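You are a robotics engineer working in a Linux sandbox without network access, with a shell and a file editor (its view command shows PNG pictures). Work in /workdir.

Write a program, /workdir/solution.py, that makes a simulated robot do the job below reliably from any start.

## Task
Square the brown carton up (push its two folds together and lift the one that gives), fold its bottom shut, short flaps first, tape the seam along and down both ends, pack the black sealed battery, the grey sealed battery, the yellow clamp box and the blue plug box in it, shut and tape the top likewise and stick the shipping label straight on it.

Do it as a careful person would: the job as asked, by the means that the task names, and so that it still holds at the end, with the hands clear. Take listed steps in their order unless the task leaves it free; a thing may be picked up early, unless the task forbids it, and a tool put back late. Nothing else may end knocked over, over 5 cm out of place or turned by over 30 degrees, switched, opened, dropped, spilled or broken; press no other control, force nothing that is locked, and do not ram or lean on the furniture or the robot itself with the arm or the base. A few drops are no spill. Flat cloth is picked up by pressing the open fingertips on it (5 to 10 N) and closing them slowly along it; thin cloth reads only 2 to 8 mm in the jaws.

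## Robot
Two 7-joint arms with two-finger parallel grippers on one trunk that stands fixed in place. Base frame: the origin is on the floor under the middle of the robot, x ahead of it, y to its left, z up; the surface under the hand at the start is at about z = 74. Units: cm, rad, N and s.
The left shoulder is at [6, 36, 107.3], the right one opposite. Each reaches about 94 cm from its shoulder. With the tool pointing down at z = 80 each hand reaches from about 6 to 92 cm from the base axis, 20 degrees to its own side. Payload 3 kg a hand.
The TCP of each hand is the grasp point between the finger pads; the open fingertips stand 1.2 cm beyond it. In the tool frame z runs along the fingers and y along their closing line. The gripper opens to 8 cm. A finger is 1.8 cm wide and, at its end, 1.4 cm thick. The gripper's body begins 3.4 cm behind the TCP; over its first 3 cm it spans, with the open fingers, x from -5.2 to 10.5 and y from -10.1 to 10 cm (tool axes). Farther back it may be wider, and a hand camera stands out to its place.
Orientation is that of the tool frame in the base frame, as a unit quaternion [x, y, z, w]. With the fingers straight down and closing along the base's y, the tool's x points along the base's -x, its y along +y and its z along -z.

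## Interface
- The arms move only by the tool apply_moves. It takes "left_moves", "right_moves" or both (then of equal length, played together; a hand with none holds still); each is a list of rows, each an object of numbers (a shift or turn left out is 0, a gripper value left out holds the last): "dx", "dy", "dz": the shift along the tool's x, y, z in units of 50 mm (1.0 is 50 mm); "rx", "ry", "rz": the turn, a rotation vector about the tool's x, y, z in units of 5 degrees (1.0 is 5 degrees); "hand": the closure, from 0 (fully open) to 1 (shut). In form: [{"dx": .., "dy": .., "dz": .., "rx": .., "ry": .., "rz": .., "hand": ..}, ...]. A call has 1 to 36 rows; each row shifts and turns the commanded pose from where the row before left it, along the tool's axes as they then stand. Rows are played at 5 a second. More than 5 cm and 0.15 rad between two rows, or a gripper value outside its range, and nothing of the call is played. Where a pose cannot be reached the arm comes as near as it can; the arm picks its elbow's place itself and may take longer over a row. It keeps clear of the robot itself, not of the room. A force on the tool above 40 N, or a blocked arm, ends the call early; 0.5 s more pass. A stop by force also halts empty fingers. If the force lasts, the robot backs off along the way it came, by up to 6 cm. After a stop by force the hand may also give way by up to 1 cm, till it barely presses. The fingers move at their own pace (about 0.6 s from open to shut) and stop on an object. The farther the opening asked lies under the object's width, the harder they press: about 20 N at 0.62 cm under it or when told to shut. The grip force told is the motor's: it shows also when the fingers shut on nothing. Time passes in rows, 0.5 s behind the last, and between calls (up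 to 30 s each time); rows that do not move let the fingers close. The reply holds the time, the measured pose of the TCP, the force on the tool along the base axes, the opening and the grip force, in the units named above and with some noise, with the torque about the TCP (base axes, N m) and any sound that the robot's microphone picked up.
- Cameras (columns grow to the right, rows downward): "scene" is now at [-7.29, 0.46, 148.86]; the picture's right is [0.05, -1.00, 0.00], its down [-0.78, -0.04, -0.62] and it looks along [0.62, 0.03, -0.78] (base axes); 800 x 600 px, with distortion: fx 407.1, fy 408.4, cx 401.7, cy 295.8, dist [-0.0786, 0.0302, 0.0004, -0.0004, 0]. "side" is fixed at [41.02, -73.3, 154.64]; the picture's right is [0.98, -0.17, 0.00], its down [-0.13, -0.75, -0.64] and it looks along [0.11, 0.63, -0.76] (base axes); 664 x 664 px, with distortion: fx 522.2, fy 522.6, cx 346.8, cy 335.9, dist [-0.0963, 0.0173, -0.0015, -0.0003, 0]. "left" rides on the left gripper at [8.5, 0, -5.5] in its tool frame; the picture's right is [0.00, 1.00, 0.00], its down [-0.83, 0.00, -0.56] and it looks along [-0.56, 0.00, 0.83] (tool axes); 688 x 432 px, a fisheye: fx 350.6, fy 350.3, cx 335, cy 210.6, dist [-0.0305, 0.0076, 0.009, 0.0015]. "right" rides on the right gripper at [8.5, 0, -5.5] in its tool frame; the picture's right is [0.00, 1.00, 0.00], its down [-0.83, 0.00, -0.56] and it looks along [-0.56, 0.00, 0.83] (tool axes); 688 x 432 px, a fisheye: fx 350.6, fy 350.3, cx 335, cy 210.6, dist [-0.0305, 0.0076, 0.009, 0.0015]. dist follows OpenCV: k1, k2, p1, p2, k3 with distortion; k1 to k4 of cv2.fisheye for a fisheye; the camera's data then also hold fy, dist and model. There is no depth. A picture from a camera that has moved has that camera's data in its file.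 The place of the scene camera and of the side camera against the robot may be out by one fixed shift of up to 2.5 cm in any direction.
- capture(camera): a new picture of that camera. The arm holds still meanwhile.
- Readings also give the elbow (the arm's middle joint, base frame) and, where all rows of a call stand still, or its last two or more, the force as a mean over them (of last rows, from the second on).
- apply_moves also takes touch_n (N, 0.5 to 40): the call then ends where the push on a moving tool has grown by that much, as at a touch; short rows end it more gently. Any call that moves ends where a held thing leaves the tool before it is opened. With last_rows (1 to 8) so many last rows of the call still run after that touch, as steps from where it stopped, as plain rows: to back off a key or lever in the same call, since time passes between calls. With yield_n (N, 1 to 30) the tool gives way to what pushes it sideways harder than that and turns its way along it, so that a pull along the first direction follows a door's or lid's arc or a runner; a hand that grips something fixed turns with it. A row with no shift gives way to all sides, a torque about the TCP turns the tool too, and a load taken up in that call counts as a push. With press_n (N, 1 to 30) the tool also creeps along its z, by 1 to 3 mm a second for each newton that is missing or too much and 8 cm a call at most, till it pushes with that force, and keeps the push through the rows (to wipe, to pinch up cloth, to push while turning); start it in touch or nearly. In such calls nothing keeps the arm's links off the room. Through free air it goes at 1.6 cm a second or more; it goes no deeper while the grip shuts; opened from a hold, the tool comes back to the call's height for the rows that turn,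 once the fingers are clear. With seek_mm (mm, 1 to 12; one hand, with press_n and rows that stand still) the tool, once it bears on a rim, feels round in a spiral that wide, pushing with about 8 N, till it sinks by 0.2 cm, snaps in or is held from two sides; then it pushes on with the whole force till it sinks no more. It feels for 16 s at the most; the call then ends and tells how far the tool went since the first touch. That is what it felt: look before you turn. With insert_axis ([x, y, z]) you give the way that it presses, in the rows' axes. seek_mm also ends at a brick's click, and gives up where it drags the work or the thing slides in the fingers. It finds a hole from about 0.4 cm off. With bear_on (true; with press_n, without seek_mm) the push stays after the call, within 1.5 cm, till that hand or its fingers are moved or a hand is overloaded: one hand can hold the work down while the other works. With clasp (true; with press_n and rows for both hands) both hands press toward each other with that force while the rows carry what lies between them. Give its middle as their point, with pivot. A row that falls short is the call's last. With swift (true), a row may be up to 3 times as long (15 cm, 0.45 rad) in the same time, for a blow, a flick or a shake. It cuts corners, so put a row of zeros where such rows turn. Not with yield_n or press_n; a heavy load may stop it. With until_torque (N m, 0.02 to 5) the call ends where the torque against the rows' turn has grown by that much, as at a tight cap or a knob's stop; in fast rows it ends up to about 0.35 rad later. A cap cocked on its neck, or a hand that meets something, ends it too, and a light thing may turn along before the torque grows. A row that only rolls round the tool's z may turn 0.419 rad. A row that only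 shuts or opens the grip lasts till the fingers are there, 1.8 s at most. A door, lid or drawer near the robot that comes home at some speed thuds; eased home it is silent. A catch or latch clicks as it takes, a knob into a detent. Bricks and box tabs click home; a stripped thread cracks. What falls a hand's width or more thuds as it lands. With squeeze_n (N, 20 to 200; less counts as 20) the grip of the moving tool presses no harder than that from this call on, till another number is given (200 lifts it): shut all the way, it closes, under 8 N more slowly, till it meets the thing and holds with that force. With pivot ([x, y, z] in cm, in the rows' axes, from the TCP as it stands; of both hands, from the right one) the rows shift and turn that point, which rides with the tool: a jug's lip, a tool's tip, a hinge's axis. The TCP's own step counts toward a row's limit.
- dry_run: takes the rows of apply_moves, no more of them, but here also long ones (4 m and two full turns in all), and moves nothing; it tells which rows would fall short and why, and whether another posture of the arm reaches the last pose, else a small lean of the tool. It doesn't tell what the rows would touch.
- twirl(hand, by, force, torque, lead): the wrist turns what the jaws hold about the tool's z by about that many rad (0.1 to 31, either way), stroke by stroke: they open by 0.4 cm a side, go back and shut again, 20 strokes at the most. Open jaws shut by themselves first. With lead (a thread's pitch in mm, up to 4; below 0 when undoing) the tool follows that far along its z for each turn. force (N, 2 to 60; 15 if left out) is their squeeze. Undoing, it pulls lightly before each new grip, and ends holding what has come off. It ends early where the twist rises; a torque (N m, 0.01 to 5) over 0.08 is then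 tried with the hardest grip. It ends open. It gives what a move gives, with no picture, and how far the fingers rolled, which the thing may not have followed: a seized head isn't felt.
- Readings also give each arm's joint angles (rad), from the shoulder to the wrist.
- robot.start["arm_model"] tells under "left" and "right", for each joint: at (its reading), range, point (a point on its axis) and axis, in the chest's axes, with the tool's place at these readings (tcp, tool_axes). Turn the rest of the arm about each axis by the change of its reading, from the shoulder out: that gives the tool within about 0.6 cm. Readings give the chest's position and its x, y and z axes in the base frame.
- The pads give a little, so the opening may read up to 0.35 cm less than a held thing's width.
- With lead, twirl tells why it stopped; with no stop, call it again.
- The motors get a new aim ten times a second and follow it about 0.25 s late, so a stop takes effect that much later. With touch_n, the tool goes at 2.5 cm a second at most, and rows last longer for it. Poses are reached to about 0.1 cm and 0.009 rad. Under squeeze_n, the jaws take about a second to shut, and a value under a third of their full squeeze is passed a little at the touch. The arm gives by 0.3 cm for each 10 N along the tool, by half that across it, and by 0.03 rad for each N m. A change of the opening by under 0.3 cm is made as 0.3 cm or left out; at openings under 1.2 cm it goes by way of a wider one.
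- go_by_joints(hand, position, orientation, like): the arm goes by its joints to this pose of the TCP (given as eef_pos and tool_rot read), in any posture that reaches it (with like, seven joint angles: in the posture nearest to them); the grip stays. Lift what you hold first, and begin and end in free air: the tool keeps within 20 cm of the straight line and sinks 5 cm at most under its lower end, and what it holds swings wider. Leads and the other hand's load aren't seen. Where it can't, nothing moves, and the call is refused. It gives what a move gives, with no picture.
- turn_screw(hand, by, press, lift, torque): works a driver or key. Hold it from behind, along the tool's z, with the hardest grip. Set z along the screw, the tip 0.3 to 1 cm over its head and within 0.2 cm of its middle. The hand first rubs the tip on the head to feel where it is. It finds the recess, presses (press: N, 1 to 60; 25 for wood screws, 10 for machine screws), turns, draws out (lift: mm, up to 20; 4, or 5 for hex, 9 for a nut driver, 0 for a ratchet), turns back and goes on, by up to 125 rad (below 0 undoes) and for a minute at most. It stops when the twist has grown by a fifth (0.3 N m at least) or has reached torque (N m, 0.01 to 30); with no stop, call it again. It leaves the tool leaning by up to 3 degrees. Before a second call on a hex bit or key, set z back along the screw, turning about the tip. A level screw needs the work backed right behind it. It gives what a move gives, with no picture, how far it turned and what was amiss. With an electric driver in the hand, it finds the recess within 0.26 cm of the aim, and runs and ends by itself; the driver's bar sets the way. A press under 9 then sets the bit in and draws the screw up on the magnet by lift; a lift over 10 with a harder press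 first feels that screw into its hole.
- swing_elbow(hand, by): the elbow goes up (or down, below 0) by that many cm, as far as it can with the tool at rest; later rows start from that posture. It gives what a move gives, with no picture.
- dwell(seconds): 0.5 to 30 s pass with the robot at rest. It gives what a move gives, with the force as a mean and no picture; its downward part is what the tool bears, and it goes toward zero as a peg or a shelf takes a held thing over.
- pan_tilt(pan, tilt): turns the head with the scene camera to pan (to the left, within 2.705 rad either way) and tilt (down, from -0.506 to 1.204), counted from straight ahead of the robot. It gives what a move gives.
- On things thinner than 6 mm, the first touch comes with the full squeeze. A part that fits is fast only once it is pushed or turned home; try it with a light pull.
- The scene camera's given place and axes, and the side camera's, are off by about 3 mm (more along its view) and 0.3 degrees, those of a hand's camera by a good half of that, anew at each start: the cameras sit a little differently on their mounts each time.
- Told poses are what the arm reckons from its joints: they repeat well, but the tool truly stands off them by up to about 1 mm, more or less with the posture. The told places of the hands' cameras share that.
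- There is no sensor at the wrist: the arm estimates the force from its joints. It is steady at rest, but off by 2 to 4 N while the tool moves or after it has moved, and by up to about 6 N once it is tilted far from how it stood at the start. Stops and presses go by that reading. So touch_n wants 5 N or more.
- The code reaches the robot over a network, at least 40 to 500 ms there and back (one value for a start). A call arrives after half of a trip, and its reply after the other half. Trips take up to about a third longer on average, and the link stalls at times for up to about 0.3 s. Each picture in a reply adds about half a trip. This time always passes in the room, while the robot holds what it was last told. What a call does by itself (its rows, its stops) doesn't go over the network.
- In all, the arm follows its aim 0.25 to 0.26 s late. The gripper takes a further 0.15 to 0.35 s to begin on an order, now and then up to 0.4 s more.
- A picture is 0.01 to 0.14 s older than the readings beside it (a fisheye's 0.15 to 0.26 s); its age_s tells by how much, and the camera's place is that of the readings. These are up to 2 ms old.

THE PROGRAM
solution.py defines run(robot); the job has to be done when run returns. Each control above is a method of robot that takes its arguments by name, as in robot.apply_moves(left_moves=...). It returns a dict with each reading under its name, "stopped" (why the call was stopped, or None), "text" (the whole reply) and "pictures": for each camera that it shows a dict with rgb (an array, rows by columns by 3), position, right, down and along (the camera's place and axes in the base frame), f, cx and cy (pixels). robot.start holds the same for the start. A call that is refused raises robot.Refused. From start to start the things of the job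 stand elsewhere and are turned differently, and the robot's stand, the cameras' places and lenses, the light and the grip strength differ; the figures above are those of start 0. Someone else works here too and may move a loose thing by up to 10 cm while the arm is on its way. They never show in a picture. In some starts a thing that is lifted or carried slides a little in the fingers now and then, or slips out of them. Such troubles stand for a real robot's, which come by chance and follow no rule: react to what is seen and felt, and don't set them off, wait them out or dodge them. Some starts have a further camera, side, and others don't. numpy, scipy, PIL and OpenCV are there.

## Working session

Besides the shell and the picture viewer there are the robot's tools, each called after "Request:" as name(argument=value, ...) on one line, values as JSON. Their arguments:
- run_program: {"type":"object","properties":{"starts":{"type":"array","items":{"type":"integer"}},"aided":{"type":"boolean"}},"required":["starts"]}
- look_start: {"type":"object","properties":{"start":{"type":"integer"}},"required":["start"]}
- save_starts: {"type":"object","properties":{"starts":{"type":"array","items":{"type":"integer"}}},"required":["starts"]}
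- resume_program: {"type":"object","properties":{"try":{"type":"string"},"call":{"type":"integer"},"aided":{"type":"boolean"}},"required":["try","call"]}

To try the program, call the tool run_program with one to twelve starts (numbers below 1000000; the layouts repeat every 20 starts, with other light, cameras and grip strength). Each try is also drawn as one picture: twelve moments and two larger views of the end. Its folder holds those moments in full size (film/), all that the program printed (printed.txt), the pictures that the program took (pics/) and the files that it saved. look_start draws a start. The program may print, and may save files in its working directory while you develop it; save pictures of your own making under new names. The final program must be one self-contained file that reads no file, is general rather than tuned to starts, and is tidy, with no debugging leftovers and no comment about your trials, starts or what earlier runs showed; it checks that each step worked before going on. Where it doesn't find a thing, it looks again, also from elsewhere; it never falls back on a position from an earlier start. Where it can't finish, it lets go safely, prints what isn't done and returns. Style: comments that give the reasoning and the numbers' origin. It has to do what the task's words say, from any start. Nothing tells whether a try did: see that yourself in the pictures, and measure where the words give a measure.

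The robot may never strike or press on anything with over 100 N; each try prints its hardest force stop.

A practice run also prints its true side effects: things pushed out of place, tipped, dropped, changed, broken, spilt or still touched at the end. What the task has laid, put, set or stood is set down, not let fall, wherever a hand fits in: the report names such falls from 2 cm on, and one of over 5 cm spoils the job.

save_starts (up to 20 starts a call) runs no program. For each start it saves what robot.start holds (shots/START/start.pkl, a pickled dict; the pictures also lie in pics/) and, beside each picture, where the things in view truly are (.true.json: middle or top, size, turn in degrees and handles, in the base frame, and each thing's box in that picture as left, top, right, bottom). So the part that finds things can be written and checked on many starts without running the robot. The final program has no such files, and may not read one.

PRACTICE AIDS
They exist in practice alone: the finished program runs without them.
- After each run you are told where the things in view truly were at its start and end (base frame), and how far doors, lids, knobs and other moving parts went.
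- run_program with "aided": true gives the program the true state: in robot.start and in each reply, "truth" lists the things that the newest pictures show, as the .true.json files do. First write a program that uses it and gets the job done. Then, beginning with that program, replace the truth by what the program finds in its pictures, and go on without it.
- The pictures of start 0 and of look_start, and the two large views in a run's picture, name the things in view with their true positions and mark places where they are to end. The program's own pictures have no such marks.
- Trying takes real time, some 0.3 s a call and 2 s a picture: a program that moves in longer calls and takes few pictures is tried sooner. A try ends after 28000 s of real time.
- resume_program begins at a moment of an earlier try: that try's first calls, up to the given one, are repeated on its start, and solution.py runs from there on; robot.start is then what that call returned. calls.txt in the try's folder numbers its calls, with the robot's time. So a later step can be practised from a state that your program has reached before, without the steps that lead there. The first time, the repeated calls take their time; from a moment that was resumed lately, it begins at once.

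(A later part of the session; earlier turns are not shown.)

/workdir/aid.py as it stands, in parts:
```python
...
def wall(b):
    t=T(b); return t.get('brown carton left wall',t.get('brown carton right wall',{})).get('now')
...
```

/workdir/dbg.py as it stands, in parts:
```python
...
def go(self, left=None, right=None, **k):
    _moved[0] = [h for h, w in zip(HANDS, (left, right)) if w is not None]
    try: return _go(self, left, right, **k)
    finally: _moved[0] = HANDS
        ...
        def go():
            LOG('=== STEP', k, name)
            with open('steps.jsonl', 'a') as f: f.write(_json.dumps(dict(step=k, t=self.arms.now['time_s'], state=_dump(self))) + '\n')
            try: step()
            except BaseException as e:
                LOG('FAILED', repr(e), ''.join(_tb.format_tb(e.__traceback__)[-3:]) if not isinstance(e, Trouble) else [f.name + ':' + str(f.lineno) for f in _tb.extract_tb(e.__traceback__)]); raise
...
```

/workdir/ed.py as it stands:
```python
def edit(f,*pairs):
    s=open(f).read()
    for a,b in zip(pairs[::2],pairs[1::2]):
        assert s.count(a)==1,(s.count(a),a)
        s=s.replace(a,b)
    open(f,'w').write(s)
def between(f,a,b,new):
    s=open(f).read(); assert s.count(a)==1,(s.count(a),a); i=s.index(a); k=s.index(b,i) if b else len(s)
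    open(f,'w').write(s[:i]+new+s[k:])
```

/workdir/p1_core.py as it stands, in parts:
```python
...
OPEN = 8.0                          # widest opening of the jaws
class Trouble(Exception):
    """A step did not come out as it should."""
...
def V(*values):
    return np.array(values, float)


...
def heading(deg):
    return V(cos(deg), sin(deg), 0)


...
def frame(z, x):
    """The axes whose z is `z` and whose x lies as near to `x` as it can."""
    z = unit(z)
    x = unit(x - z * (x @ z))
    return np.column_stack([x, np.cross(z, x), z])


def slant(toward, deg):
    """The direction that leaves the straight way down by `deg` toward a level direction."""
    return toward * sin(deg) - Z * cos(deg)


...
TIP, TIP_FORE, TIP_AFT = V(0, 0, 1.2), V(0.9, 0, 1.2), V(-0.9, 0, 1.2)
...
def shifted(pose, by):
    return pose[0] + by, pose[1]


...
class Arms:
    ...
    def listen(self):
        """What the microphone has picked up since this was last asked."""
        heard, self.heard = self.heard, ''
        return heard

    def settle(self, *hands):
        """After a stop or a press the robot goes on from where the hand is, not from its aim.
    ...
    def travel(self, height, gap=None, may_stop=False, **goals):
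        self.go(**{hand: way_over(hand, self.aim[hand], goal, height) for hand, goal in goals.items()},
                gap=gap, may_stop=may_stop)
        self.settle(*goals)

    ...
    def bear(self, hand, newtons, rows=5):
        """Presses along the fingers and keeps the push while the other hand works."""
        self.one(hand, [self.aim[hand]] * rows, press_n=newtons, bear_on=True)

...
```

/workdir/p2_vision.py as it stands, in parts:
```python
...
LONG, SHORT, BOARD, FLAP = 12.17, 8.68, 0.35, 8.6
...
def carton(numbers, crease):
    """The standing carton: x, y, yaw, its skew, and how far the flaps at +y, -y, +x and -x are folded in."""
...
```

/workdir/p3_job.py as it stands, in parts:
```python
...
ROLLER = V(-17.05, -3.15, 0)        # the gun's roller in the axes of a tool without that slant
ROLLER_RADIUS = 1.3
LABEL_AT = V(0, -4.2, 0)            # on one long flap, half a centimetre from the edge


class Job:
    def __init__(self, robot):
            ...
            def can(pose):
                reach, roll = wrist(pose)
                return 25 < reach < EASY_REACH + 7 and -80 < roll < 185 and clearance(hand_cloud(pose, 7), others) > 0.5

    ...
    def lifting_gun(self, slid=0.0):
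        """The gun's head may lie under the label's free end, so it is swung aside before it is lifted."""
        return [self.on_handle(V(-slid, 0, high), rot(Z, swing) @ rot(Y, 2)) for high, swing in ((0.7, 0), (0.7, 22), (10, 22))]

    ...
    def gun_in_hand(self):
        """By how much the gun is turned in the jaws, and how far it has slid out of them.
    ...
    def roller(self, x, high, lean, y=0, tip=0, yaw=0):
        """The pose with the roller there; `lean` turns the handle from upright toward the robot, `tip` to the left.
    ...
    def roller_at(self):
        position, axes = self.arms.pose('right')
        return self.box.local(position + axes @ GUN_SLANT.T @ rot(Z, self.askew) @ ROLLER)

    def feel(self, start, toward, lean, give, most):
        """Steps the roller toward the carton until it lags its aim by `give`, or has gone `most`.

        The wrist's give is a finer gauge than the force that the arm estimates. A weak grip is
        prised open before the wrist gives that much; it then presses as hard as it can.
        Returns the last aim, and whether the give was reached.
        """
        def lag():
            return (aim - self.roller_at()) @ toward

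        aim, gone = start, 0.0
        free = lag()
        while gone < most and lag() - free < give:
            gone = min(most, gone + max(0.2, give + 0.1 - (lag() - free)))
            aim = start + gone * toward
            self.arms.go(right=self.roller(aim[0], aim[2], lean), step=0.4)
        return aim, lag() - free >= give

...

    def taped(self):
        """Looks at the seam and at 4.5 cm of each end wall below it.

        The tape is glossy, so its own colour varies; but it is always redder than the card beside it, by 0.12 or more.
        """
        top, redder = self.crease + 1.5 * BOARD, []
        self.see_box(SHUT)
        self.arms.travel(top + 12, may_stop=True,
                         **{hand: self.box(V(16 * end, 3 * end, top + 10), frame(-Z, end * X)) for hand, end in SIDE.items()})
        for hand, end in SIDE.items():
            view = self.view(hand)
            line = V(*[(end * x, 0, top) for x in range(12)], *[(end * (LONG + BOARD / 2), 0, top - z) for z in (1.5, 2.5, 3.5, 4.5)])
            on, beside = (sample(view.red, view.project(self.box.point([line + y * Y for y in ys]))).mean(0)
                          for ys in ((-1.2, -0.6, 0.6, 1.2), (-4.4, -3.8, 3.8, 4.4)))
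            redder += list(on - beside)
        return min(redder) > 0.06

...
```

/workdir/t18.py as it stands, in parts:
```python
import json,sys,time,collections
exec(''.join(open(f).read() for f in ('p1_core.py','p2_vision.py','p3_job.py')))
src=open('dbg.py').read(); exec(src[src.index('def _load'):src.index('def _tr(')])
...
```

```bash
cd /workdir && cat > /tmp/e.py <<'E'
from ed import *
between('p3_job.py',"    def feel(self, start","    def taped(self):",'''    def feel(self, start, toward, attitude, give, most):
        """Steps the roller toward the carton until it lags its aim by `give`, or has gone `most`.

        The wrist's give is a finer gauge than the force that the arm estimates. A weak grip is
        prised open before the wrist gives that much; it then presses as hard as it can.
        Returns the last aim, and whether the give was reached.
        """
        def lag():
            return (aim - self.roller_at()) @ toward

        aim, gone = start, 0.0
        free = lag()
        while gone < most and lag() - free < give:
            gone = min(most, gone + max(0.2, give + 0.1 - (lag() - free)))
            aim = start + gone * toward
            self.arms.go(right=self.roller(aim[0], aim[2], *attitude), step=0.4)
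        return aim, lag() - free >= give

    def touch(self, start, toward, attitude, give):
        aim, met = self.feel(start, toward, attitude, give, 3.5)
        if not met:
            raise Trouble('the roller did not meet the carton')
        return aim

    def start_tape(self, top):
        """Rolls the tape up the far wall and over the edge; returns where that edge is."""
        arms, low, clear = self.arms, top - 7, LONG + BOARD / 2 + ROLLER_RADIUS + 1.6
        arms.go(right=self.lifting_gun(), step=1.6, turn=6)
        arms.go(right=[self.roller(15, 12, 40, -32, 55), self.roller(17, low + 5, 20, -22, 50), self.roller(17, low + 1, 8, -12, 40),
                       self.roller(17, low, 8, -3, 25), self.roller(clear, low, *ON_FAR_WALL)], step=3)
        if self.gun_in_hand()[1]:
            raise Trouble('the tape gun has slid in the fingers')
        touching = self.touch(V(clear, 0, low), -X, ON_FAR_WALL, 0.25)
        edge = self.roller_at()[0] - ROLLER_RADIUS
        # The tape takes hold under about 3 N, at 0.1 cm of give a newton. It is then heard to unroll, every 2 cm.
        arms.listen()
        for give, most in ((0.3, 0.9), (0.5, 1.8), (0.7, 2.7)):
            far = self.feel(touching, -X, ON_FAR_WALL, give, most)[0][0]
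            arms.go(right=self.roller(far - 0.1, low + 3.4, *ON_FAR_WALL), step=0.6)
            if 'rip' in arms.listen():
                break
            arms.go(right=[self.roller(touching[0] + off, high, *ON_FAR_WALL)
                           for off, high in ((0.6, low + 3.4), (0.6, low), (0, low))], step=0.8)
        else:
            raise Trouble('the tape does not take hold')
        arms.go(right=[self.roller(far - 0.2, top - 0.5, *ON_FAR_WALL), self.roller(edge + 0.6, top + 0.9, *ON_FAR_WALL),
                       self.roller(edge + 0.2, top + 1.6, *ON_TOP), self.roller(edge - 0.6, top + 1.8, *ON_TOP)], step=0.6)
        return edge

    def run_tape(self):
        """Up the far wall, along the seam toward the robot, and down the near wall."""
        arms, box, top = self.arms, self.box, self.crease + 1.5 * BOARD

        def on_both_flaps(high):
            return box(V(-7.5, 0, top + high), frame(slant(heading(-52), 33), -heading(-52)), TIP_FORE)

        def beside_seam(high):
            return box(V(-2, 6.3, top + high), frame(slant(-Y, 38), Y), TIP_FORE)

        arms.travel(top + 12, OPEN, left=on_both_flaps(7))
        arms.go(left=on_both_flaps(0.3), step=0.8)
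        arms.bear('left', 16)
        straight, self.askew = self.gun_in_hand()[0], 0.0
        far = self.start_tape(top)
        high = self.touch(V(far - 0.6, 0, top + 1.8), -Z, ON_TOP, 0.2)[2]
        arms.go(right=self.roller(3.5, high, *ON_TOP), step=0.7)
        # A third of the seam is taped and holds; the left hand makes way.
        arms.settle('left')
        arms.go(left=[shifted(arms.aim['left'], 3 * Z), shifted(arms.aim['left'], 5 * Z + 6 * Y), beside_seam(4)], step=2)
        arms.settle('left')
        arms.go(left=beside_seam(0.3), step=1)
        arms.bear('left', 14)
        # The more the gun leans, the more the wrist gives; so the roller is aimed deeper toward the near edge.
        near = far - 2 * LONG - BOARD
        arms.go(right=[self.roller(-5, high - 0.05, 22), self.roller(near, high - 0.25, 55), self.roller(near - 1.0, high - 0.3, 60),
                       self.roller(near - 1.8, high - 1.0, *ON_NEAR_WALL), self.roller(near - 2.0, top - 1.2, *ON_NEAR_WALL)],
                step=0.7, turn=3)
        self.end_tape(near - 1.9, top, straight)
        arms.settle('left')
        arms.go(left=[shifted(arms.aim['left'], by) for by in (5 * Z, 8 * Z + 12 * Y)], step=3)

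    def end_tape(self, start, top, straight):
        """Rolls the tape down the near wall and cuts it. A weak grip lets the gun turn by up to 8 degrees
        each time the roller is pressed on, so its handle is looked at before and after."""
        arms = self.arms
        self.askew = self.gun_in_hand()[0] - straight
        arms.listen()
        # The tape sticks on only if the roller meets the wall within about 2 cm of where it left the top.
        for depth in (0.8, 0.3, 1.3):
            arms.go(right=[self.roller(start, high, *ON_NEAR_WALL) for high in (self.roller_at()[2], top - depth)], step=0.7)
            (x, _, _), firm = self.feel(V(start, 0, top - depth), X, ON_NEAR_WALL, 0.4, 1.5)
            if 'rip' in arms.listen():
                break
        reckoned = self.roller_at()
        level = 2 * top - depth - reckoned[2]               # the aim that puts the sagging roller level with the top
        self.askew = self.gun_in_hand()[0] - straight
        # A weak grip creeps under the load, so the hand then follows it up on the way down.
        x += self.roller_at()[0] - reckoned[0] + (0 if firm else 0.4)
        arms.go(right=self.roller(x, level - 6.3, *ON_NEAR_WALL), step=0.7, turn=3)
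        arms.listen()
        # The blade meets the wall at a lean of 43 degrees. Going on down and tilting on about the blade
        # draws the tape taut over the teeth.
        for off, depth, lean in ((0, 6.7, 43), (0.2, 6.9, 41), (0.3, 7.1, 39), (0.7, 7.2, 37), (1.2, 7.3, 35), (2.0, 7.4, 33)):
            arms.go(right=self.roller(x - off, level - depth, lean), step=0.7, turn=3)
            if 'snap' in arms.listen():
                break
        # Tape that is not quite through parts as the gun goes sideways, while the left hand still holds the carton.
        arms.go(right=[self.roller(x - 3.6, top - 6, 38), self.roller(x - 4.2, top - 5, 35, -5, 10, 6)], step=1)
        # So near the shoulder, the hand would tip through the line of its forearm if it weren't yawed too.
        arms.go(right=[self.roller(-16, top - 4, 35, -15, 32, 16), self.roller(-8, 12, 42, -23, 50, 20)], step=3)

''')
edit('p3_job.py',"""ROLLER_RADIUS = 1.3
""","""ROLLER_RADIUS = 1.3
# The gun's lean, offset, tip and yaw (see Job.roller). Its frame stands out nearly as far as its roller,
# so on the walls it is turned a little away from them.
ON_FAR_WALL, ON_TOP, ON_NEAR_WALL = (2, 0, 0, -4), (8, 0, 0, 0), (65, 0, 0, 3)
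""")
E
PYTHONPATH=. python3 /tmp/e.py && grep -c "def taped" p3_job.py && ./mk last=4 098_start116 4
```

```text
1
try 098_start116 call 131
```

Request:
resume_program(try="098_start116", call=131, aided=true)

```text
start 116: the program ran to its end; ended at 439 s after 70 calls; force stops 0; side effects: none; picture: runs/110_start116/film.png
truly, at the start (base frame, cm): brown carton middle [51.6, 8.9, 74.2], turned -57.0 degrees; black sealed battery middle [45.4, 43.0, 76.9], turned -89.0 degrees; brown carton inside top [47.8, 6.5, 82.8], turned -57.0 degrees; grey sealed battery middle [73.4, 20.7, 76.9], turned 62.0 degrees; yellow clamp box middle [75.2, 6.4, 76.0], turned -44.0 degrees; blue plug box middle [69.4, 36.3, 76.2], turned -73.0 degrees; shipping label middle [71.3, -21.8, 81.5], turned -90.0 degrees; brown carton back bottom flap middle [52.9, -10.5, 75.2], turned to 0.0 degrees (shut 90.0, open 0.0); brown carton back wall middle [60.8, -5.4, 75.2], turned to 178.0 degrees (shut 90.0, open 0.0); brown carton front bottom flap middle [43.7, 3.8, 74.2], turned to 0.0 degrees (shut 90.0, open 0.0); brown carton left bottom flap middle [42.1, 7.0, 74.9], turned to 0.0 degrees (shut 90.0, open 0.0); brown carton left wall middle [49.7, 11.9, 74.9], turned to 2.0 degrees (shut 90.0, open 0.0); brown carton back top flap middle [68.7, -0.3, 75.2], turned to 0.0 degrees (shut 90.0, open 0.0); red tape gun middle [49.5, -35.6, 76.9], turned 35.0 degrees; brown carton front top flap middle [59.5, 14.0, 74.2], turned to 0.0 degrees (shut 90.0, open 0.0); brown carton left top flap middle [57.2, 16.7, 74.9], turned to 0.0 degrees (shut 90.0, open 0.0)
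truly, at the end (base frame, cm): brown carton middle [52.6, 15.7, 87.6], turned -176.0 degrees; black sealed battery middle [74.1, 44.0, 76.9], turned 0.0 degrees; brown carton inside top [53.2, 7.1, 92.1], turned -176.0 degrees; grey sealed battery middle [62.4, 49.9, 76.9], turned 180.0 degrees; yellow clamp box middle [52.1, 50.9, 76.0], turned 0.0 degrees; blue plug box middle [73.0, 31.8, 76.2], turned -90.0 degrees; shipping label middle [71.3, -21.8, 81.5], turned -90.0 degrees; red tape gun middle [49.8, -35.6, 76.9], turned 35.0 degrees; brown carton front bottom flap middle [52.9, 11.4, 92.7], turned to 90.3 degrees (shut 90.0, open 0.0); brown carton right bottom flap middle [45.2, 6.4, 92.3], turned to 90.0 degrees (shut 90.0, open 0.0); brown carton right wall middle [40.9, 6.2, 87.6], turned to 88.7 degrees (shut 90.0, open 0.0); brown carton front top flap middle [52.6, 15.8, 78.3], turned to -1.7 degrees (shut 90.0, open 0.0); brown carton left bottom flap middle [60.9, 7.6, 92.3], turned to 90.0 degrees (shut 90.0, open 0.0); brown carton back bottom flap middle [53.1, 2.7, 92.7], turned to 90.0 degrees (shut 90.0, open 0.0)
truly, parts that move: brown carton back bottom flap turns from 90 (shut) to 0 (open) degrees: 0 at the start, 0 to 90.3 on the way, 90 at the end; brown carton back wall turns from 90 (shut) to 0 (open) degrees: 178 at the start, 91.2 to 178 on the way, 91.3 at the end; brown carton front bottom flap turns from 90 (shut) to 0 (open) degrees: 0 at the start, 0 to 90.3 on the way, 90.3 at the end; brown carton left bottom flap turns from 90 (shut) to 0 (open) degrees: 0 at the start, 0 to 90 on the way, 90 at the end; brown carton left wall turns from 90 (shut) to 0 (open) degrees: 2 at the start, 2 to 88.8 on the way, 88.7 at the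 end; brown carton back top flap turns from 90 (shut) to 0 (open) degrees: 0 at the start, 0 to 2.4 on the way, 0.8 at the end; brown carton front top flap turns from 90 (shut) to 0 (open) degrees: 0 at the start, -3.2 to 1.9 on the way, -1.7 at the end; brown carton left top flap turns from 90 (shut) to 0 (open) degrees: 0 at the start, 0 to 0.3 on the way, 0.3 at the end
```

```bash
cd /workdir && ./lx '> gun_in_hand' 2 120 | grep -v "watch\|park\|PIC"; python3 tl3.py 110
```

```text
runs/110_start116
 > gun_in_hand [0.2 0. ]
 352.1 feel:918 R[69.2,7.3,103.0] F[0,1,-5] g2.2/20N Gh[0.0,-0.0,0.0]/1/t90 
 353.0 feel:918 R[68.9,7.2,103.0] F[1,1,-5] g2.2/21N Gh[0.0,-0.0,0.0]/2/t90 
 353.8 feel:918 R[68.6,7.2,103.0] F[1,1,-5] g2.2/21N Gh[0.0,-0.1,0.0]/1/t90 
 354.7 feel:918 R[68.3,7.2,103.0] F[2,0,-5] g2.2/21N Gh[0.1,-0.1,0.0]/2/t90 
 355.5 feel:918 R[68.2,7.2,103.0] F[3,1,-4] g2.2/20N Gh[0.1,-0.1,0.0]/1/t90 
 > feel (array([13.72, 0. , 11.82]), np.True_, array([14. , -0.06, 11.81]))
 356.5 feel:918 R[67.8,7.2,103.0] F[4,0,-4] g2.2/20N Gh[0.1,-0.0,-0.0]/-2/t90 
 357.4 feel:918 R[67.6,7.2,102.9] F[5,0,-5] g2.2/21N Gh[0.0,0.0,0.1]/-3/t90 
 358.3 feel:918 R[67.4,7.2,102.9] F[6,1,-6] g2.2/21N Gh[0.1,0.0,0.1]/-3/t90 
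 359.1 feel:918 R[67.4,7.2,102.9] F[6,1,-6] g2.2/21N 
 > feel (array([12.82, 0. , 11.82]), np.True_, array([13.42, -0.1 , 11.73]))
 360.9 start_tape:941 R[67.2,7.2,106.3] F[5,2,-7] g2.2/21N rip 
 364.6 start_tape:948 R[64.7,7.5,111.9] F[1,2,-5] g2.2/21N kt=2 rip 
 365.4 feel:918 R[64.6,7.5,111.7] F[-0,3,-5] g2.2/21N Gh[-0.1,-0.0,0.0]/-5/t89 kt=2 
 366.2 feel:918 R[64.6,7.5,111.4] F[-0,3,-4] g2.2/20N Gh[-0.0,-0.1,0.0]/-5/t89 kt=2 
 367.1 feel:918 R[64.6,7.4,111.4] F[1,2,3] g2.2/21N Gh[-0.1,-0.0,-0.0]/-3/t90 kt=2 rip 
 > feel (array([12.1 , 0. , 19.82]), np.True_, array([12. , 0.04, 20.1 ]))
 370.6 run_tape:968 R[56.1,7.3,111.4] F[1,3,6] g2.2/20N Gh[-0.0,-0.1,-0.0]/-3/t90 kt=2 rip, rip 
 373.4 run_tape:971 L[50.0,13.8,97.7] F[-0,-0,-1] g8.0 Gh[-0.0,-0.0,0.0]/-3/t90 
 374.8 run_tape:973 L[49.8,13.8,94.6] F[-0,0,-0] g8.0 
 376.5 run_tape:974 L[49.8,13.3,94.3] F[-5,4,14] g8.0 Gh[-0.1,-0.1,-0.0]/-6/t89 ft=-2 
 384.3 run_tape:977 R[32.2,7.4,107.4] F[1,2,3] g2.3/20N Gh[0.1,0.1,-0.0]/-1/t89 ft=-3 rip, rip, rip, rip 
 388.3 run_tape:977 R[23.6,6.7,101.6] F[-0,1,-3] g2.2/21N Gh[-0.1,-0.1,-0.1]/1/t89 ft=-3 rip 
 > gun_in_hand [-0.2 0. ]
 389.9 end_tape:992 R[23.7,6.7,102.0] F[-0,1,-4] g2.2/21N ft=-3 
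 391.0 feel:918 R[24.2,6.6,101.9] F[-2,2,-4] g2.2/20N Gh[-0.1,-0.1,-0.0]/1/t89 ft=-3 
 392.0 feel:918 R[24.6,6.7,102.0] F[-5,1,-4] g2.2/21N Gh[-0.1,-0.1,-0.1]/1/t89 ft=-3 rip 
 392.8 feel:918 R[24.9,6.6,102.0] F[-6,2,-3] g2.3/21N Gh[-0.2,-0.2,-0.1]/1/t90 ft=-3 
 393.6 feel:918 R[25.1,6.7,101.9] F[-5,2,-4] g2.3/20N Gh[-0.2,-0.3,-0.1]/0/t90 ft=-3 
 > feel (array([-12.39, 0. , 18.02]), np.False_, array([-12.75, 0.04, 17.78]))
 > gun_in_hand [2.5 0. ]
 396.2 end_tape:1001 R[25.0,6.7,96.7] F[-4,1,-4] g2.4/20N ft=-3 rip 
 398.8 end_tape:1006 R[29.8,7.4,100.9] F[-5,3,-4] g2.4/20N 
 399.6 end_tape:1006 R[30.0,7.4,101.1] F[-7,3,-2] g2.4/21N 
 400.5 end_tape:1006 R[30.4,7.5,101.3] F[-10,1,-1] g2.4/21N 
 401.3 end_tape:1006 R[30.6,7.5,101.4] F[-8,3,-1] g2.4/20N 
 402.1 end_tape:1006 R[30.8,7.4,101.5] F[-4,2,-3] g2.4/21N 
 403.2 end_tape:1006 R[30.6,7.4,101.7] F[1,3,-5] g2.4/20N 
 405.4 end_tape:1010 R[27.5,4.3,103.3] F[0,2,-5] g2.4/21N 
 407.8 end_tape:1012 R[31.3,-8.2,95.4] F[-2,-1,-4] g2.2/20N ft=-3 snap 
 409.9 run_tape:982 L[49.8,24.9,101.6] F[0,-1,1] g8.0 Gh[-0.2,-0.1,0.5]/-12/t45 ft=-2 
 411.1 return_gun:866 R[37.4,-13.5,92.6] F[1,2,-4] g2.2/21N Gh[-0.1,-0.1,0.5]/-9/t35 
 > gun_in_hand [-1.3 0. ]
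 414.1 return_gun:868 R[48.3,-38.9,86.8] F[0,0,-6] g2.2/20N Gh[-0.1,-0.0,0.6]/57/t11 ft=-2 
 416.9 return_gun:869 R[48.3,-38.8,77.5] F[1,-1,-4] g2.2/20N Gh[-0.2,-0.1,0.1]/35/t2 ft=-2 
 418.2 return_gun:870 R[48.3,-38.8,77.0] F[1,-0,4] g2.2/20N Gh[-0.2,-0.1,0.1]/35/t0 ft=-2 
 419.4 return_gun:871 L[49.8,25.0,101.6] F[-1,-0,-0] g8.0 R[48.3,-38.8,76.8] F[-0,1,1] g3.6 G[49.8,-35.6,76.9]/35/t0 ft=
 421.2 return_gun:873 R[47.2,-39.4,88.8] F[1,0,-1] g3.6 
 423.9 see_gun:821 R[44.7,-41.1,96.6] F[1,-0,0] g8.0 
 > refine [53.2 7.4 4. 1.2 86.6 84.9 90. 90. ] fit 0.82
 > see_box ((53.2, 7.4, 4.0 deg), array([87., 85., 90., 90.]), 'ft=-2 ')
 433.8 taped:1021 L[69.0,11.5,102.8] F[1,-0,1] g8.0 R[37.4,3.2,102.8] F[-0,0,-0] g8.0 
 > taped True
110_start116 bottom far  ends at [5.9]
110_start116 bottom near ends at [6.]
```

```bash
cd /workdir && ls && wc -l p1_core.py p2_vision.py p3_job.py && cat mk && sed -n 700,1060p p3_job.py
```

```text
aid.py
base.py
cam.py
camlib.py
col.py
cv.py
dbg.py
e.py
e1.py
e10.py
e11.py
e12.py
e13.py
e2.py
e3.py
e4.py
e5.py
e6.py
e7.py
e8.py
e9.py
ed.py
fs.py
fs2.py
g1.py
g2.py
k1.py
k2.py
k3.py
k4.py
k5.py
kin.py
lays.json
ld.py
lg
lq
ls_
lx
mk
mont.py
p1_core.py
p2_vision.py
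p3_job.py
pics
runs
rv.py
shots
solution.py
start0
sv.py
t1.py
t10.py
t11.py
t12.py
t13.py
t14.py
t15.py
t16.py
t17.py
t18.py
t19.py
t2.py
t3.py
t4.py
t5.py
t6.py
t7.py
t8.py
t9.py
tl.py
tl2.py
tl3.py
ts.py
v
vt.py
x1.py
x2.py
x3.py
x4.py
   290 p1_core.py
   521 p2_vision.py
  1234 p3_job.py
  2045 total
#!/usr/bin/env python3
"""mk [final] | mk [last=N] [run step]"""
import sys,json,glob
a=sys.argv[1:]; src=''.join(open('/workdir/'+f).read() for f in ('p1_core.py','p2_vision.py','p3_job.py'))
if a!=['final']:
    last=99; res=None
    ex=open('/workdir/'+a.pop(0)[2:]).read() if a and a[0].startswith('x=') else ''
    if a and a[0].startswith('last='): last=int(a.pop(0)[5:])
    if a:
        d=glob.glob('/workdir/runs/'+a[0]+'*')[0]; res=[r for r in map(json.loads,open(d+'/steps.jsonl')) if r['step']==int(a[1])][0]
        c=[l.split() for l in open(d+'/calls.txt') if l[0].isdigit()]
        print('try',d.split('/')[-1],'call',[l[0] for l in c if float(l[1])<=res['t']+.051 and l[3]!='dry_run'][-1])
    src+=open('/workdir/dbg.py').read()+'inf = math.inf\nRESUME = %r\nLAST = %d\n'%(res,last)
    if ex: src+=ex+'\ndef run(robot):\n    j=Job(robot); _job[0]=j; vars(j).update(_load(RESUME["state"])); experiment(j,j.arms)\n'
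compile(src,'s','exec'); open('/workdir/solution.py','w').write(src)
                right=[behind_right_flap(*point) for point in ((70, 6), (52, 6), (30, 7), (10, 10), (0, 16))], step=2)
        self.see_box((50, 50, 89, 89))
        if min(self.flaps[:2]) < 35:
            raise Trouble('the long flaps do not stay folded')

    def fold_bottom(self):
        self.attempt(lambda: self.spread_flap(64, 34), self.see_box)
        self.release_flap(34)
        self.fold()

    # -------------------------------------------------------------------------- taping

    def gun_goal(self):
        """Just short of the gun's own place; or, if it has to be turned over first, where there is room for that."""
        if self.gun.side < 0:
            return Place(self.home.x - 3, self.box.y - 34, -47, -1)
        return Place(*self.home.point(-2 * X)[:2], self.home.yaw + 6)

    def gun_route(self, others):
        """The cheapest way to the gun's goal, on a grid of its roll's place (2 cm) and its yaw (10 degrees).

        A step costs more the nearer the gun comes to other things, to the table's edge or to the end of the arms' reach.
        """
        goal, taken = self.gun_goal(), np.zeros(PLAN.shape[:2], bool)
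        for thing in others:
            taken |= footprint(corners([thing]))
        room = (ndimage.distance_transform_edt(~taken) - ndimage.distance_transform_edt(taken)) / 2
        hubs = PLAN[::4, ::4]
        far = np.minimum(*(np.linalg.norm(hubs - SHOULDER[:2] * (1, side), axis=2) for side in (1, -1)))
        cost = np.dstack([1 + 50 * ~on_table(self.edges, 6)[::4, ::4] + np.maximum(0, far - EASY_REACH)] * 36)
        points = (cloud(*[(low, (*high[:2], 0)) for low, high in GUN_PARTS]) - HUB)[:, :2]
        for k in range(36):
            shape = np.zeros((81, 81), np.uint8)
            shape[tuple(40 + np.round(2 * points @ Place(0, 0, 10 * k, goal.side).axes[:2, :2].T).astype(int).T)] = 1
            cost[..., k] += 3 * np.maximum(0, 3 - cv2.erode(room, shape)[::4, ::4])**2

        def state(place):
            return V(*(place.point(HUB)[:2] - hubs[0, 0]) / 2, place.yaw / 10)

        def cell(numbers):
            return tuple(np.round(numbers).astype(int) % cost.shape)

        steps = np.concatenate([np.eye(3, dtype=int), -np.eye(3, dtype=int)])
        left = np.full(cost.shape, np.inf)
        left[cell(state(goal))] = 0
        for _ in range(120):
            left = np.minimum(left, cost + np.min([np.roll(left, step, (0, 1, 2)) for step in steps], axis=0))
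        way = [np.round(state(self.gun))]
        while 0 < left[cell(way[-1])] < np.inf:
            way.append(min(way[-1] + steps, key=lambda numbers: left[cell(numbers)]))
        end = way[-1] + wrap(state(goal) - way[-1], 1)
        way = ndimage.uniform_filter1d([state(self.gun)] * 3 + way + [end] * 3, 5, axis=0, mode='nearest')
        return [Place(*(hubs[0, 0] + 2 * V(x, y) - Place(0, 0, 10 * k, goal.side).point(HUB)[:2]), 10 * k, goal.side)
                for x, y, k in way]

    def plan_slide(self):
        """The hand that can follow the gun's way the farthest with its fingertips on the roll, and its poses."""
        others = self.fixtures(gun=False) + self.goods() + [solid(self.box, (-12.5, -9, 0), (12.5, 9, self.crease + 4))]
        route, ways = self.gun_route(others), []
        for hand, spin, lean in itertools.product(HANDS, range(0, 360, 15), (0, 20, -20)):
            def wrist(pose):
                """How far the arm has to reach, and how far its last joint has to roll (it can from -119 to 209)."""
                arm = backed(pose, 24)[0] - SHOULDER * (1, SIDE[hand], 1)
                return np.linalg.norm(arm), swing_and_roll(hand, pose[1])[1] + SIDE[hand] * bearing(arm)

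            def can(pose):
                reach, roll = wrist(pose)
                return 25 < reach < EASY_REACH + 7 and -80 < roll < 185 and clearance(hand_cloud(pose, 7), others) > 0.5

            axes = rot(Z, spin) @ rot(Y, lean) @ DOWN
            poses = list(itertools.takewhile(can, (place(HUB, axes, TIP) for place in route)))
            if len(poses) > 4:
                ways.append((len(poses) - abs(lean) / 8 - abs(np.mean([wrist(pose)[1] for pose in poses]) - 50) / 50, hand, poses))
        for _, hand, poses in sorted(ways, key=lambda way: -way[0])[:12]:
            if self.arms.reaches(hand, way_over(hand, self.arms.aim[hand], poses[0], self.crease + 12)):
                return hand, poses
        raise Trouble('the tape gun lies where no hand gets at it')

    def slide_gun(self):
        """The open fingertips press on the roll, wide enough apart to turn it, and slide the gun along."""
        arms, (hand, poses) = self.arms, self.plan_slide()
        arms.travel(self.crease + 12, 7, **{hand: shifted(poses[0], 2.5 * Z)})
        if arms.one(hand, shifted(poses[0], -0.5 * Z), step=0.3, touch_n=8):
            touch = arms.aim[hand][0] - poses[0][0]
            arms.one(hand, [shifted(pose, touch) for pose in poses[:1] * 4 + poses], step=2, turn=8, press_n=14, may_stop=True)
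        arms.one(hand, shifted(arms.aim[hand], 3 * Z), step=1.5)

    def turn_gun_over(self):
        """Stands the gun on the edge that its roll and its roller make, and lays it over with a new grip."""
        arms, gun, edge = self.arms, self.gun, 8.33 * heading(43)
        laid = Place(*gun.point(2 * edge + 5.8 * unit(edge))[:2], gun.yaw + 94)

        def raised(place, deg, point, axes):
            hinge, turn = place.point(edge), rot(np.cross(Z, place.axes @ edge), deg)
            position, axes = place(point, axes)
            return hinge + turn @ (position - hinge), turn @ axes

        for place, angles, grip in ((gun, range(0, 91, 10), (GUN_GRIP - 2.8 * X, DOWN)),
                                    (laid, range(90, 29, -10), (GUN_GRIP - 10.5 * X, frame(edge, heading(133))))):
            way = [raised(place, deg, *grip) for deg in angles]
            arms.travel(30, 6, right=backed(way[0], 5))
            if arms.go(right=way[0], step=0.5, touch_n=12):
                raise Trouble('the fingers missed the tape gun')
            arms.jaws(0, 'right', squeeze_n=85)
            arms.go(right=way, step=1.2, turn=4)
            arms.jaws(6, 'right')
            arms.go(right=backed(way[-1], 7), step=1)

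    def see_gun(self, slack=12):
        """Looks at the gun from close by. One that has fallen is first brought back to within `slack` of its place."""
        def astray():
            goal, most = (self.home, slack) if self.gun.side > 0 else (self.gun_goal(), 5)
            return self.gun.apart(goal) > most or abs(wrap(self.gun.yaw - goal.yaw)) > 20

        for _ in range(16):
            before = self.gun
            if self.home and astray():
                self.slide_gun()
                self.find_gun()
                continue
            # Tilted toward the roll, the camera has the handle and the hub in one picture.
            self.arms.travel(self.crease + 12, OPEN, right=look_pose(before.point((-14, -2, 30)), before.point((-4, -1, 3)),
                                                                     -before.axes[:, 0]))
            self.gun, fit = see_gun_at(self.view('right'), before)
            if fit < 0.5:
                self.find_gun()
            elif self.gun.apart(before) < 3 and before.side < 0:
                self.turn_gun_over()
                self.find_gun()
            elif self.gun.apart(before) < 3:
                self.home = self.home or self.gun
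                if not astray():
                    return
        raise Trouble('the tape gun could not be brought back to its place')

    def on_handle(self, off, turn=np.eye(3)):
        return self.gun(GUN_GRIP + off, turn @ DOWN @ GUN_SLANT)

    def take_gun(self):
        arms = self.arms
        for _ in range(3):
            self.see_gun()
            # On the handle alone a weak grip is prised open by 4 N at the roller. So the fingers
            # slide along it until one of them bears on the roll, which they push 0.8 cm ahead.
            short = self.on_handle(-2 * X)
            arms.travel(12, 5.5, right=shifted(short, 4 * Z))
            if not arms.go(right=short, step=0.5, touch_n=12):
                arms.jaws(2.7, 'right')
                arms.go(right=self.on_handle(0.8 * X), step=0.4)
                arms.jaws(0, 'right', squeeze_n=85)
                if abs(arms.gap('right') - 2.2) < 0.5:
                    self.put_back['right'] = self.return_gun
                    return
                arms.jaws(4, 'right')
            arms.go(right=[short, shifted(short, 10 * Z)], step=2)
        raise Trouble('the tape gun could not be picked up')

    def lifting_gun(self, slid=0.0):
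        """The gun's head may lie under the label's free end, so it is swung aside before it is lifted."""
        return [self.on_handle(V(-slid, 0, high), rot(Z, swing) @ rot(Y, 2)) for high, swing in ((0.7, 0), (0.7, 22), (10, 22))]

    def return_gun(self):
        arms, (_, y, high) = self.arms, self.roller_at()
        self.gun = self.home
        over = shifted(arms.aim['right'], max(0, self.crease + 5 - high) * Z)
        way = [over, shifted(over, -(y + 24) * Y)] if y > -12 else []
        arms.go(right=way + [self.roller(0, 12, 50, -28, 60, 20)], step=3.5)
        slid = self.gun_in_hand()[1]
        arms.go(right=self.lifting_gun(slid)[-1], step=3.5)
        arms.go(right=self.lifting_gun(slid)[::-1], step=1.6, turn=6)
        arms.go(right=self.on_handle(-slid * X), step=0.3, touch_n=10)
        arms.jaws(3.6, 'right')
        self.put_back.pop('right', None)
        arms.go(right=[self.on_handle(V(-slid - 1.2, 0, high)) for high in (0, 12)], step=2.5)

    def gun_in_hand(self):
        """By how much the gun is turned in the jaws, and how far it has slid out of them.

        The handle's top passes right under the hand's camera. It reaches 12.3 cm out of the fingers
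        when it is held as it should be, and its end comes into the picture at 8.3.
        """
        view, (position, axes) = self.view('right'), self.arms.pose('right')
        xs, ys = np.arange(0, 8.3, 0.1), np.arange(-3.5, 3.5, 0.05)
        red = sample(view.colour('red')[0], view.project(position + [[axes @ GUN_SLANT.T @ (x, y, -1.45) for y in ys] for x in xs]))
        handle = xs[red.sum(1) > 15]
        if not len(handle):
            raise Trouble('the tape gun is not seen in the fingers')
        outer = red[xs > 5.7].sum(0) + 1e-6
        return bearing((7, outer @ ys / outer.sum())), 12.3 - handle[-1] if handle[-1] < 8 else 0.0

    def roller(self, x, high, lean, y=0, tip=0, yaw=0):
        """The pose with the roller there; `lean` turns the handle from upright toward the robot, `tip` to the left.

        The gun is carried low and tipped: should it slip, it then falls flat on the side that it lay on.
        """
        turned = rot(Z, self.askew)
        axes = rot(Z, yaw) @ rot(X, -tip) @ frame(Y, V(-sin(lean), 0, cos(lean)))
        return self.box(V(x, y, high), axes @ turned.T @ GUN_SLANT, GUN_SLANT.T @ turned @ ROLLER)

    def roller_at(self):
        position, axes = self.arms.pose('right')
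        return self.box.local(position + axes @ GUN_SLANT.T @ rot(Z, self.askew) @ ROLLER)

    def feel(self, start, toward, attitude, give, most):
        """Steps the roller toward the carton until it lags its aim by `give`, or has gone `most`.

        The wrist's give is a finer gauge than the force that the arm estimates. A weak grip is
        prised open before the wrist gives that much; it then presses as hard as it can.
        Returns the last aim, and whether the give was reached.
        """
        def lag():
            return (aim - self.roller_at()) @ toward

        aim, gone = start, 0.0
        free = lag()
        while gone < most and lag() - free < give:
            gone = min(most, gone + max(0.2, give + 0.1 - (lag() - free)))
            aim = start + gone * toward
            self.arms.go(right=self.roller(aim[0], aim[2], *attitude), step=0.4)
        return aim, lag() - free >= give

    def touch(self, start, toward, attitude, give):
        aim, met = self.feel(start, toward, attitude, give, 3.5)
        if not met:
            raise Trouble('the roller did not meet the carton')
        return aim

    def start_tape(self, top):
        """Rolls the tape up the far wall and over the edge; returns where that edge is."""
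        arms, low, clear = self.arms, top - 7, LONG + BOARD / 2 + ROLLER_RADIUS + 1.6
        arms.go(right=self.lifting_gun(), step=1.6, turn=6)
        arms.go(right=[self.roller(15, 12, 40, -32, 55), self.roller(17, low + 5, 20, -22, 50), self.roller(17, low + 1, 8, -12, 40),
                       self.roller(17, low, 8, -3, 25), self.roller(clear, low, *ON_FAR_WALL)], step=3)
        if self.gun_in_hand()[1]:
            raise Trouble('the tape gun has slid in the fingers')
        touching = self.touch(V(clear, 0, low), -X, ON_FAR_WALL, 0.25)
        edge = self.roller_at()[0] - ROLLER_RADIUS
        # The tape takes hold under about 3 N, at 0.1 cm of give a newton. It is then heard to unroll, every 2 cm.
        arms.listen()
        for give, most in ((0.3, 0.9), (0.5, 1.8), (0.7, 2.7)):
            far = self.feel(touching, -X, ON_FAR_WALL, give, most)[0][0]
            arms.go(right=self.roller(far - 0.1, low + 3.4, *ON_FAR_WALL), step=0.6)
            if 'rip' in arms.listen():
                break
            arms.go(right=[self.roller(touching[0] + off, high, *ON_FAR_WALL)
                           for off, high in ((0.6, low + 3.4), (0.6, low), (0, low))], step=0.8)
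        else:
            raise Trouble('the tape does not take hold')
        arms.go(right=[self.roller(far - 0.2, top - 0.5, *ON_FAR_WALL), self.roller(edge + 0.6, top + 0.9, *ON_FAR_WALL),
                       self.roller(edge + 0.2, top + 1.6, *ON_TOP), self.roller(edge - 0.6, top + 1.8, *ON_TOP)], step=0.6)
        return edge

    def run_tape(self):
        """Up the far wall, along the seam toward the robot, and down the near wall."""
        arms, box, top = self.arms, self.box, self.crease + 1.5 * BOARD

        def on_both_flaps(high):
            return box(V(-7.5, 0, top + high), frame(slant(heading(-52), 33), -heading(-52)), TIP_FORE)

        def beside_seam(high):
            return box(V(-2, 6.3, top + high), frame(slant(-Y, 38), Y), TIP_FORE)

        arms.travel(top + 12, OPEN, left=on_both_flaps(7))
        arms.go(left=on_both_flaps(0.3), step=0.8)
        arms.bear('left', 16)
        straight, self.askew = self.gun_in_hand()[0], 0.0
        far = self.start_tape(top)
        high = self.touch(V(far - 0.6, 0, top + 1.8), -Z, ON_TOP, 0.2)[2]
        arms.go(right=self.roller(3.5, high, *ON_TOP), step=0.7)
        # A third of the seam is taped and holds; the left hand makes way.
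        arms.settle('left')
        arms.go(left=[shifted(arms.aim['left'], 3 * Z), shifted(arms.aim['left'], 5 * Z + 6 * Y), beside_seam(4)], step=2)
        arms.settle('left')
        arms.go(left=beside_seam(0.3), step=1)
        arms.bear('left', 14)
        # The more the gun leans, the more the wrist gives; so the roller is aimed deeper toward the near edge.
        near = far - 2 * LONG - BOARD
        arms.go(right=[self.roller(-5, high - 0.05, 22), self.roller(near, high - 0.25, 55), self.roller(near - 1.0, high - 0.3, 60),
                       self.roller(near - 1.8, high - 1.0, *ON_NEAR_WALL), self.roller(near - 2.0, top - 1.2, *ON_NEAR_WALL)],
                step=0.7, turn=3)
        self.end_tape(near - 1.9, top, straight)
        arms.settle('left')
        arms.go(left=[shifted(arms.aim['left'], by) for by in (5 * Z, 8 * Z + 12 * Y)], step=3)

    def end_tape(self, start, top, straight):
        """Rolls the tape down the near wall and cuts it. A weak grip lets the gun turn by up to 8 degrees
        each time the roller is pressed on, so its handle is looked at before and after."""
        arms = self.arms
        self.askew = self.gun_in_hand()[0] - straight
        arms.listen()
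        # The tape sticks on only if the roller meets the wall within about 2 cm of where it left the top.
        for depth in (0.8, 0.3, 1.3):
            arms.go(right=[self.roller(start, high, *ON_NEAR_WALL) for high in (self.roller_at()[2], top - depth)], step=0.7)
            (x, _, _), firm = self.feel(V(start, 0, top - depth), X, ON_NEAR_WALL, 0.4, 1.5)
            if 'rip' in arms.listen():
                break
        reckoned = self.roller_at()
        level = 2 * top - depth - reckoned[2]               # the aim that puts the sagging roller level with the top
        self.askew = self.gun_in_hand()[0] - straight
        # A weak grip creeps under the load, so the hand then follows it up on the way down.
        x += self.roller_at()[0] - reckoned[0] + (0 if firm else 0.4)
        arms.go(right=self.roller(x, level - 6.3, *ON_NEAR_WALL), step=0.7, turn=3)
        arms.listen()
        # The blade meets the wall at a lean of 43 degrees. Going on down and tilting on about the blade
        # draws the tape taut over the teeth.
        for off, depth, lean in ((0, 6.7, 43), (0.2, 6.9, 41), (0.3, 7.1, 39), (0.7, 7.2, 37), (1.2, 7.3, 35), (2.0, 7.4, 33)):
            arms.go(right=self.roller(x - off, level - depth, lean), step=0.7, turn=3)
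            if 'snap' in arms.listen():
                break
        # Tape that is not quite through parts as the gun goes sideways, while the left hand still holds the carton.
        arms.go(right=[self.roller(x - 3.6, top - 6, 38), self.roller(x - 4.2, top - 5, 35, -5, 10, 6)], step=1)
        # So near the shoulder, the hand would tip through the line of its forearm if it weren't yawed too.
        arms.go(right=[self.roller(-16, top - 4, 35, -15, 32, 16), self.roller(-8, 12, 42, -23, 50, 20)], step=3)

    def taped(self):
        """Looks at the seam and at 4.5 cm of each end wall below it.

        The tape is glossy, so its own colour varies; but it is always redder than the card beside it, by 0.12 or more.
        """
        top, redder = self.crease + 1.5 * BOARD, []
        self.see_box(SHUT)
        self.arms.travel(top + 12, may_stop=True,
                         **{hand: self.box(V(16 * end, 3 * end, top + 10), frame(-Z, end * X)) for hand, end in SIDE.items()})
        for hand, end in SIDE.items():
            view = self.view(hand)
            line = V(*[(end * x, 0, top) for x in range(12)], *[(end * (LONG + BOARD / 2), 0, top - z) for z in (1.5, 2.5, 3.5, 4.5)])
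            on, beside = (sample(view.red, view.project(self.box.point([line + y * Y for y in ys]))).mean(0)
                          for ys in ((-1.2, -0.6, 0.6, 1.2), (-4.4, -3.8, 3.8, 4.4)))
            redder += list(on - beside)
        return min(redder) > 0.06

    def tape(self):
        """If the gun slips out on its way back, it is fetched, and the seam is taped again only if that is needed."""
        self.home, laid = None, False

        def once():
            self.park()
            if not laid:
                self.take_gun()
                self.run_tape()
                self.return_gun()
            self.see_gun(3.5)
            self.park()
            if not laid and not self.taped():
                raise Trouble('the tape does not lie along the whole seam and down both ends')

        def look_again():
            nonlocal laid
            self.see_box()
            laid = min(self.flaps[:2]) > 80 and self.taped()
            self.find_gun()

        self.attempt(once, look_again, 5)

    # -------------------------------------------------------------------------- packing

    def put_in(self, item, end, lean, opening):
        arms, (long, wide, high) = self.arms, item.size

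        def inside(x, height, lean=0, y=PACK_Y):
            return self.box(V(x, y, height), rot(Y, -lean) @ frame(-Z, Y))
```

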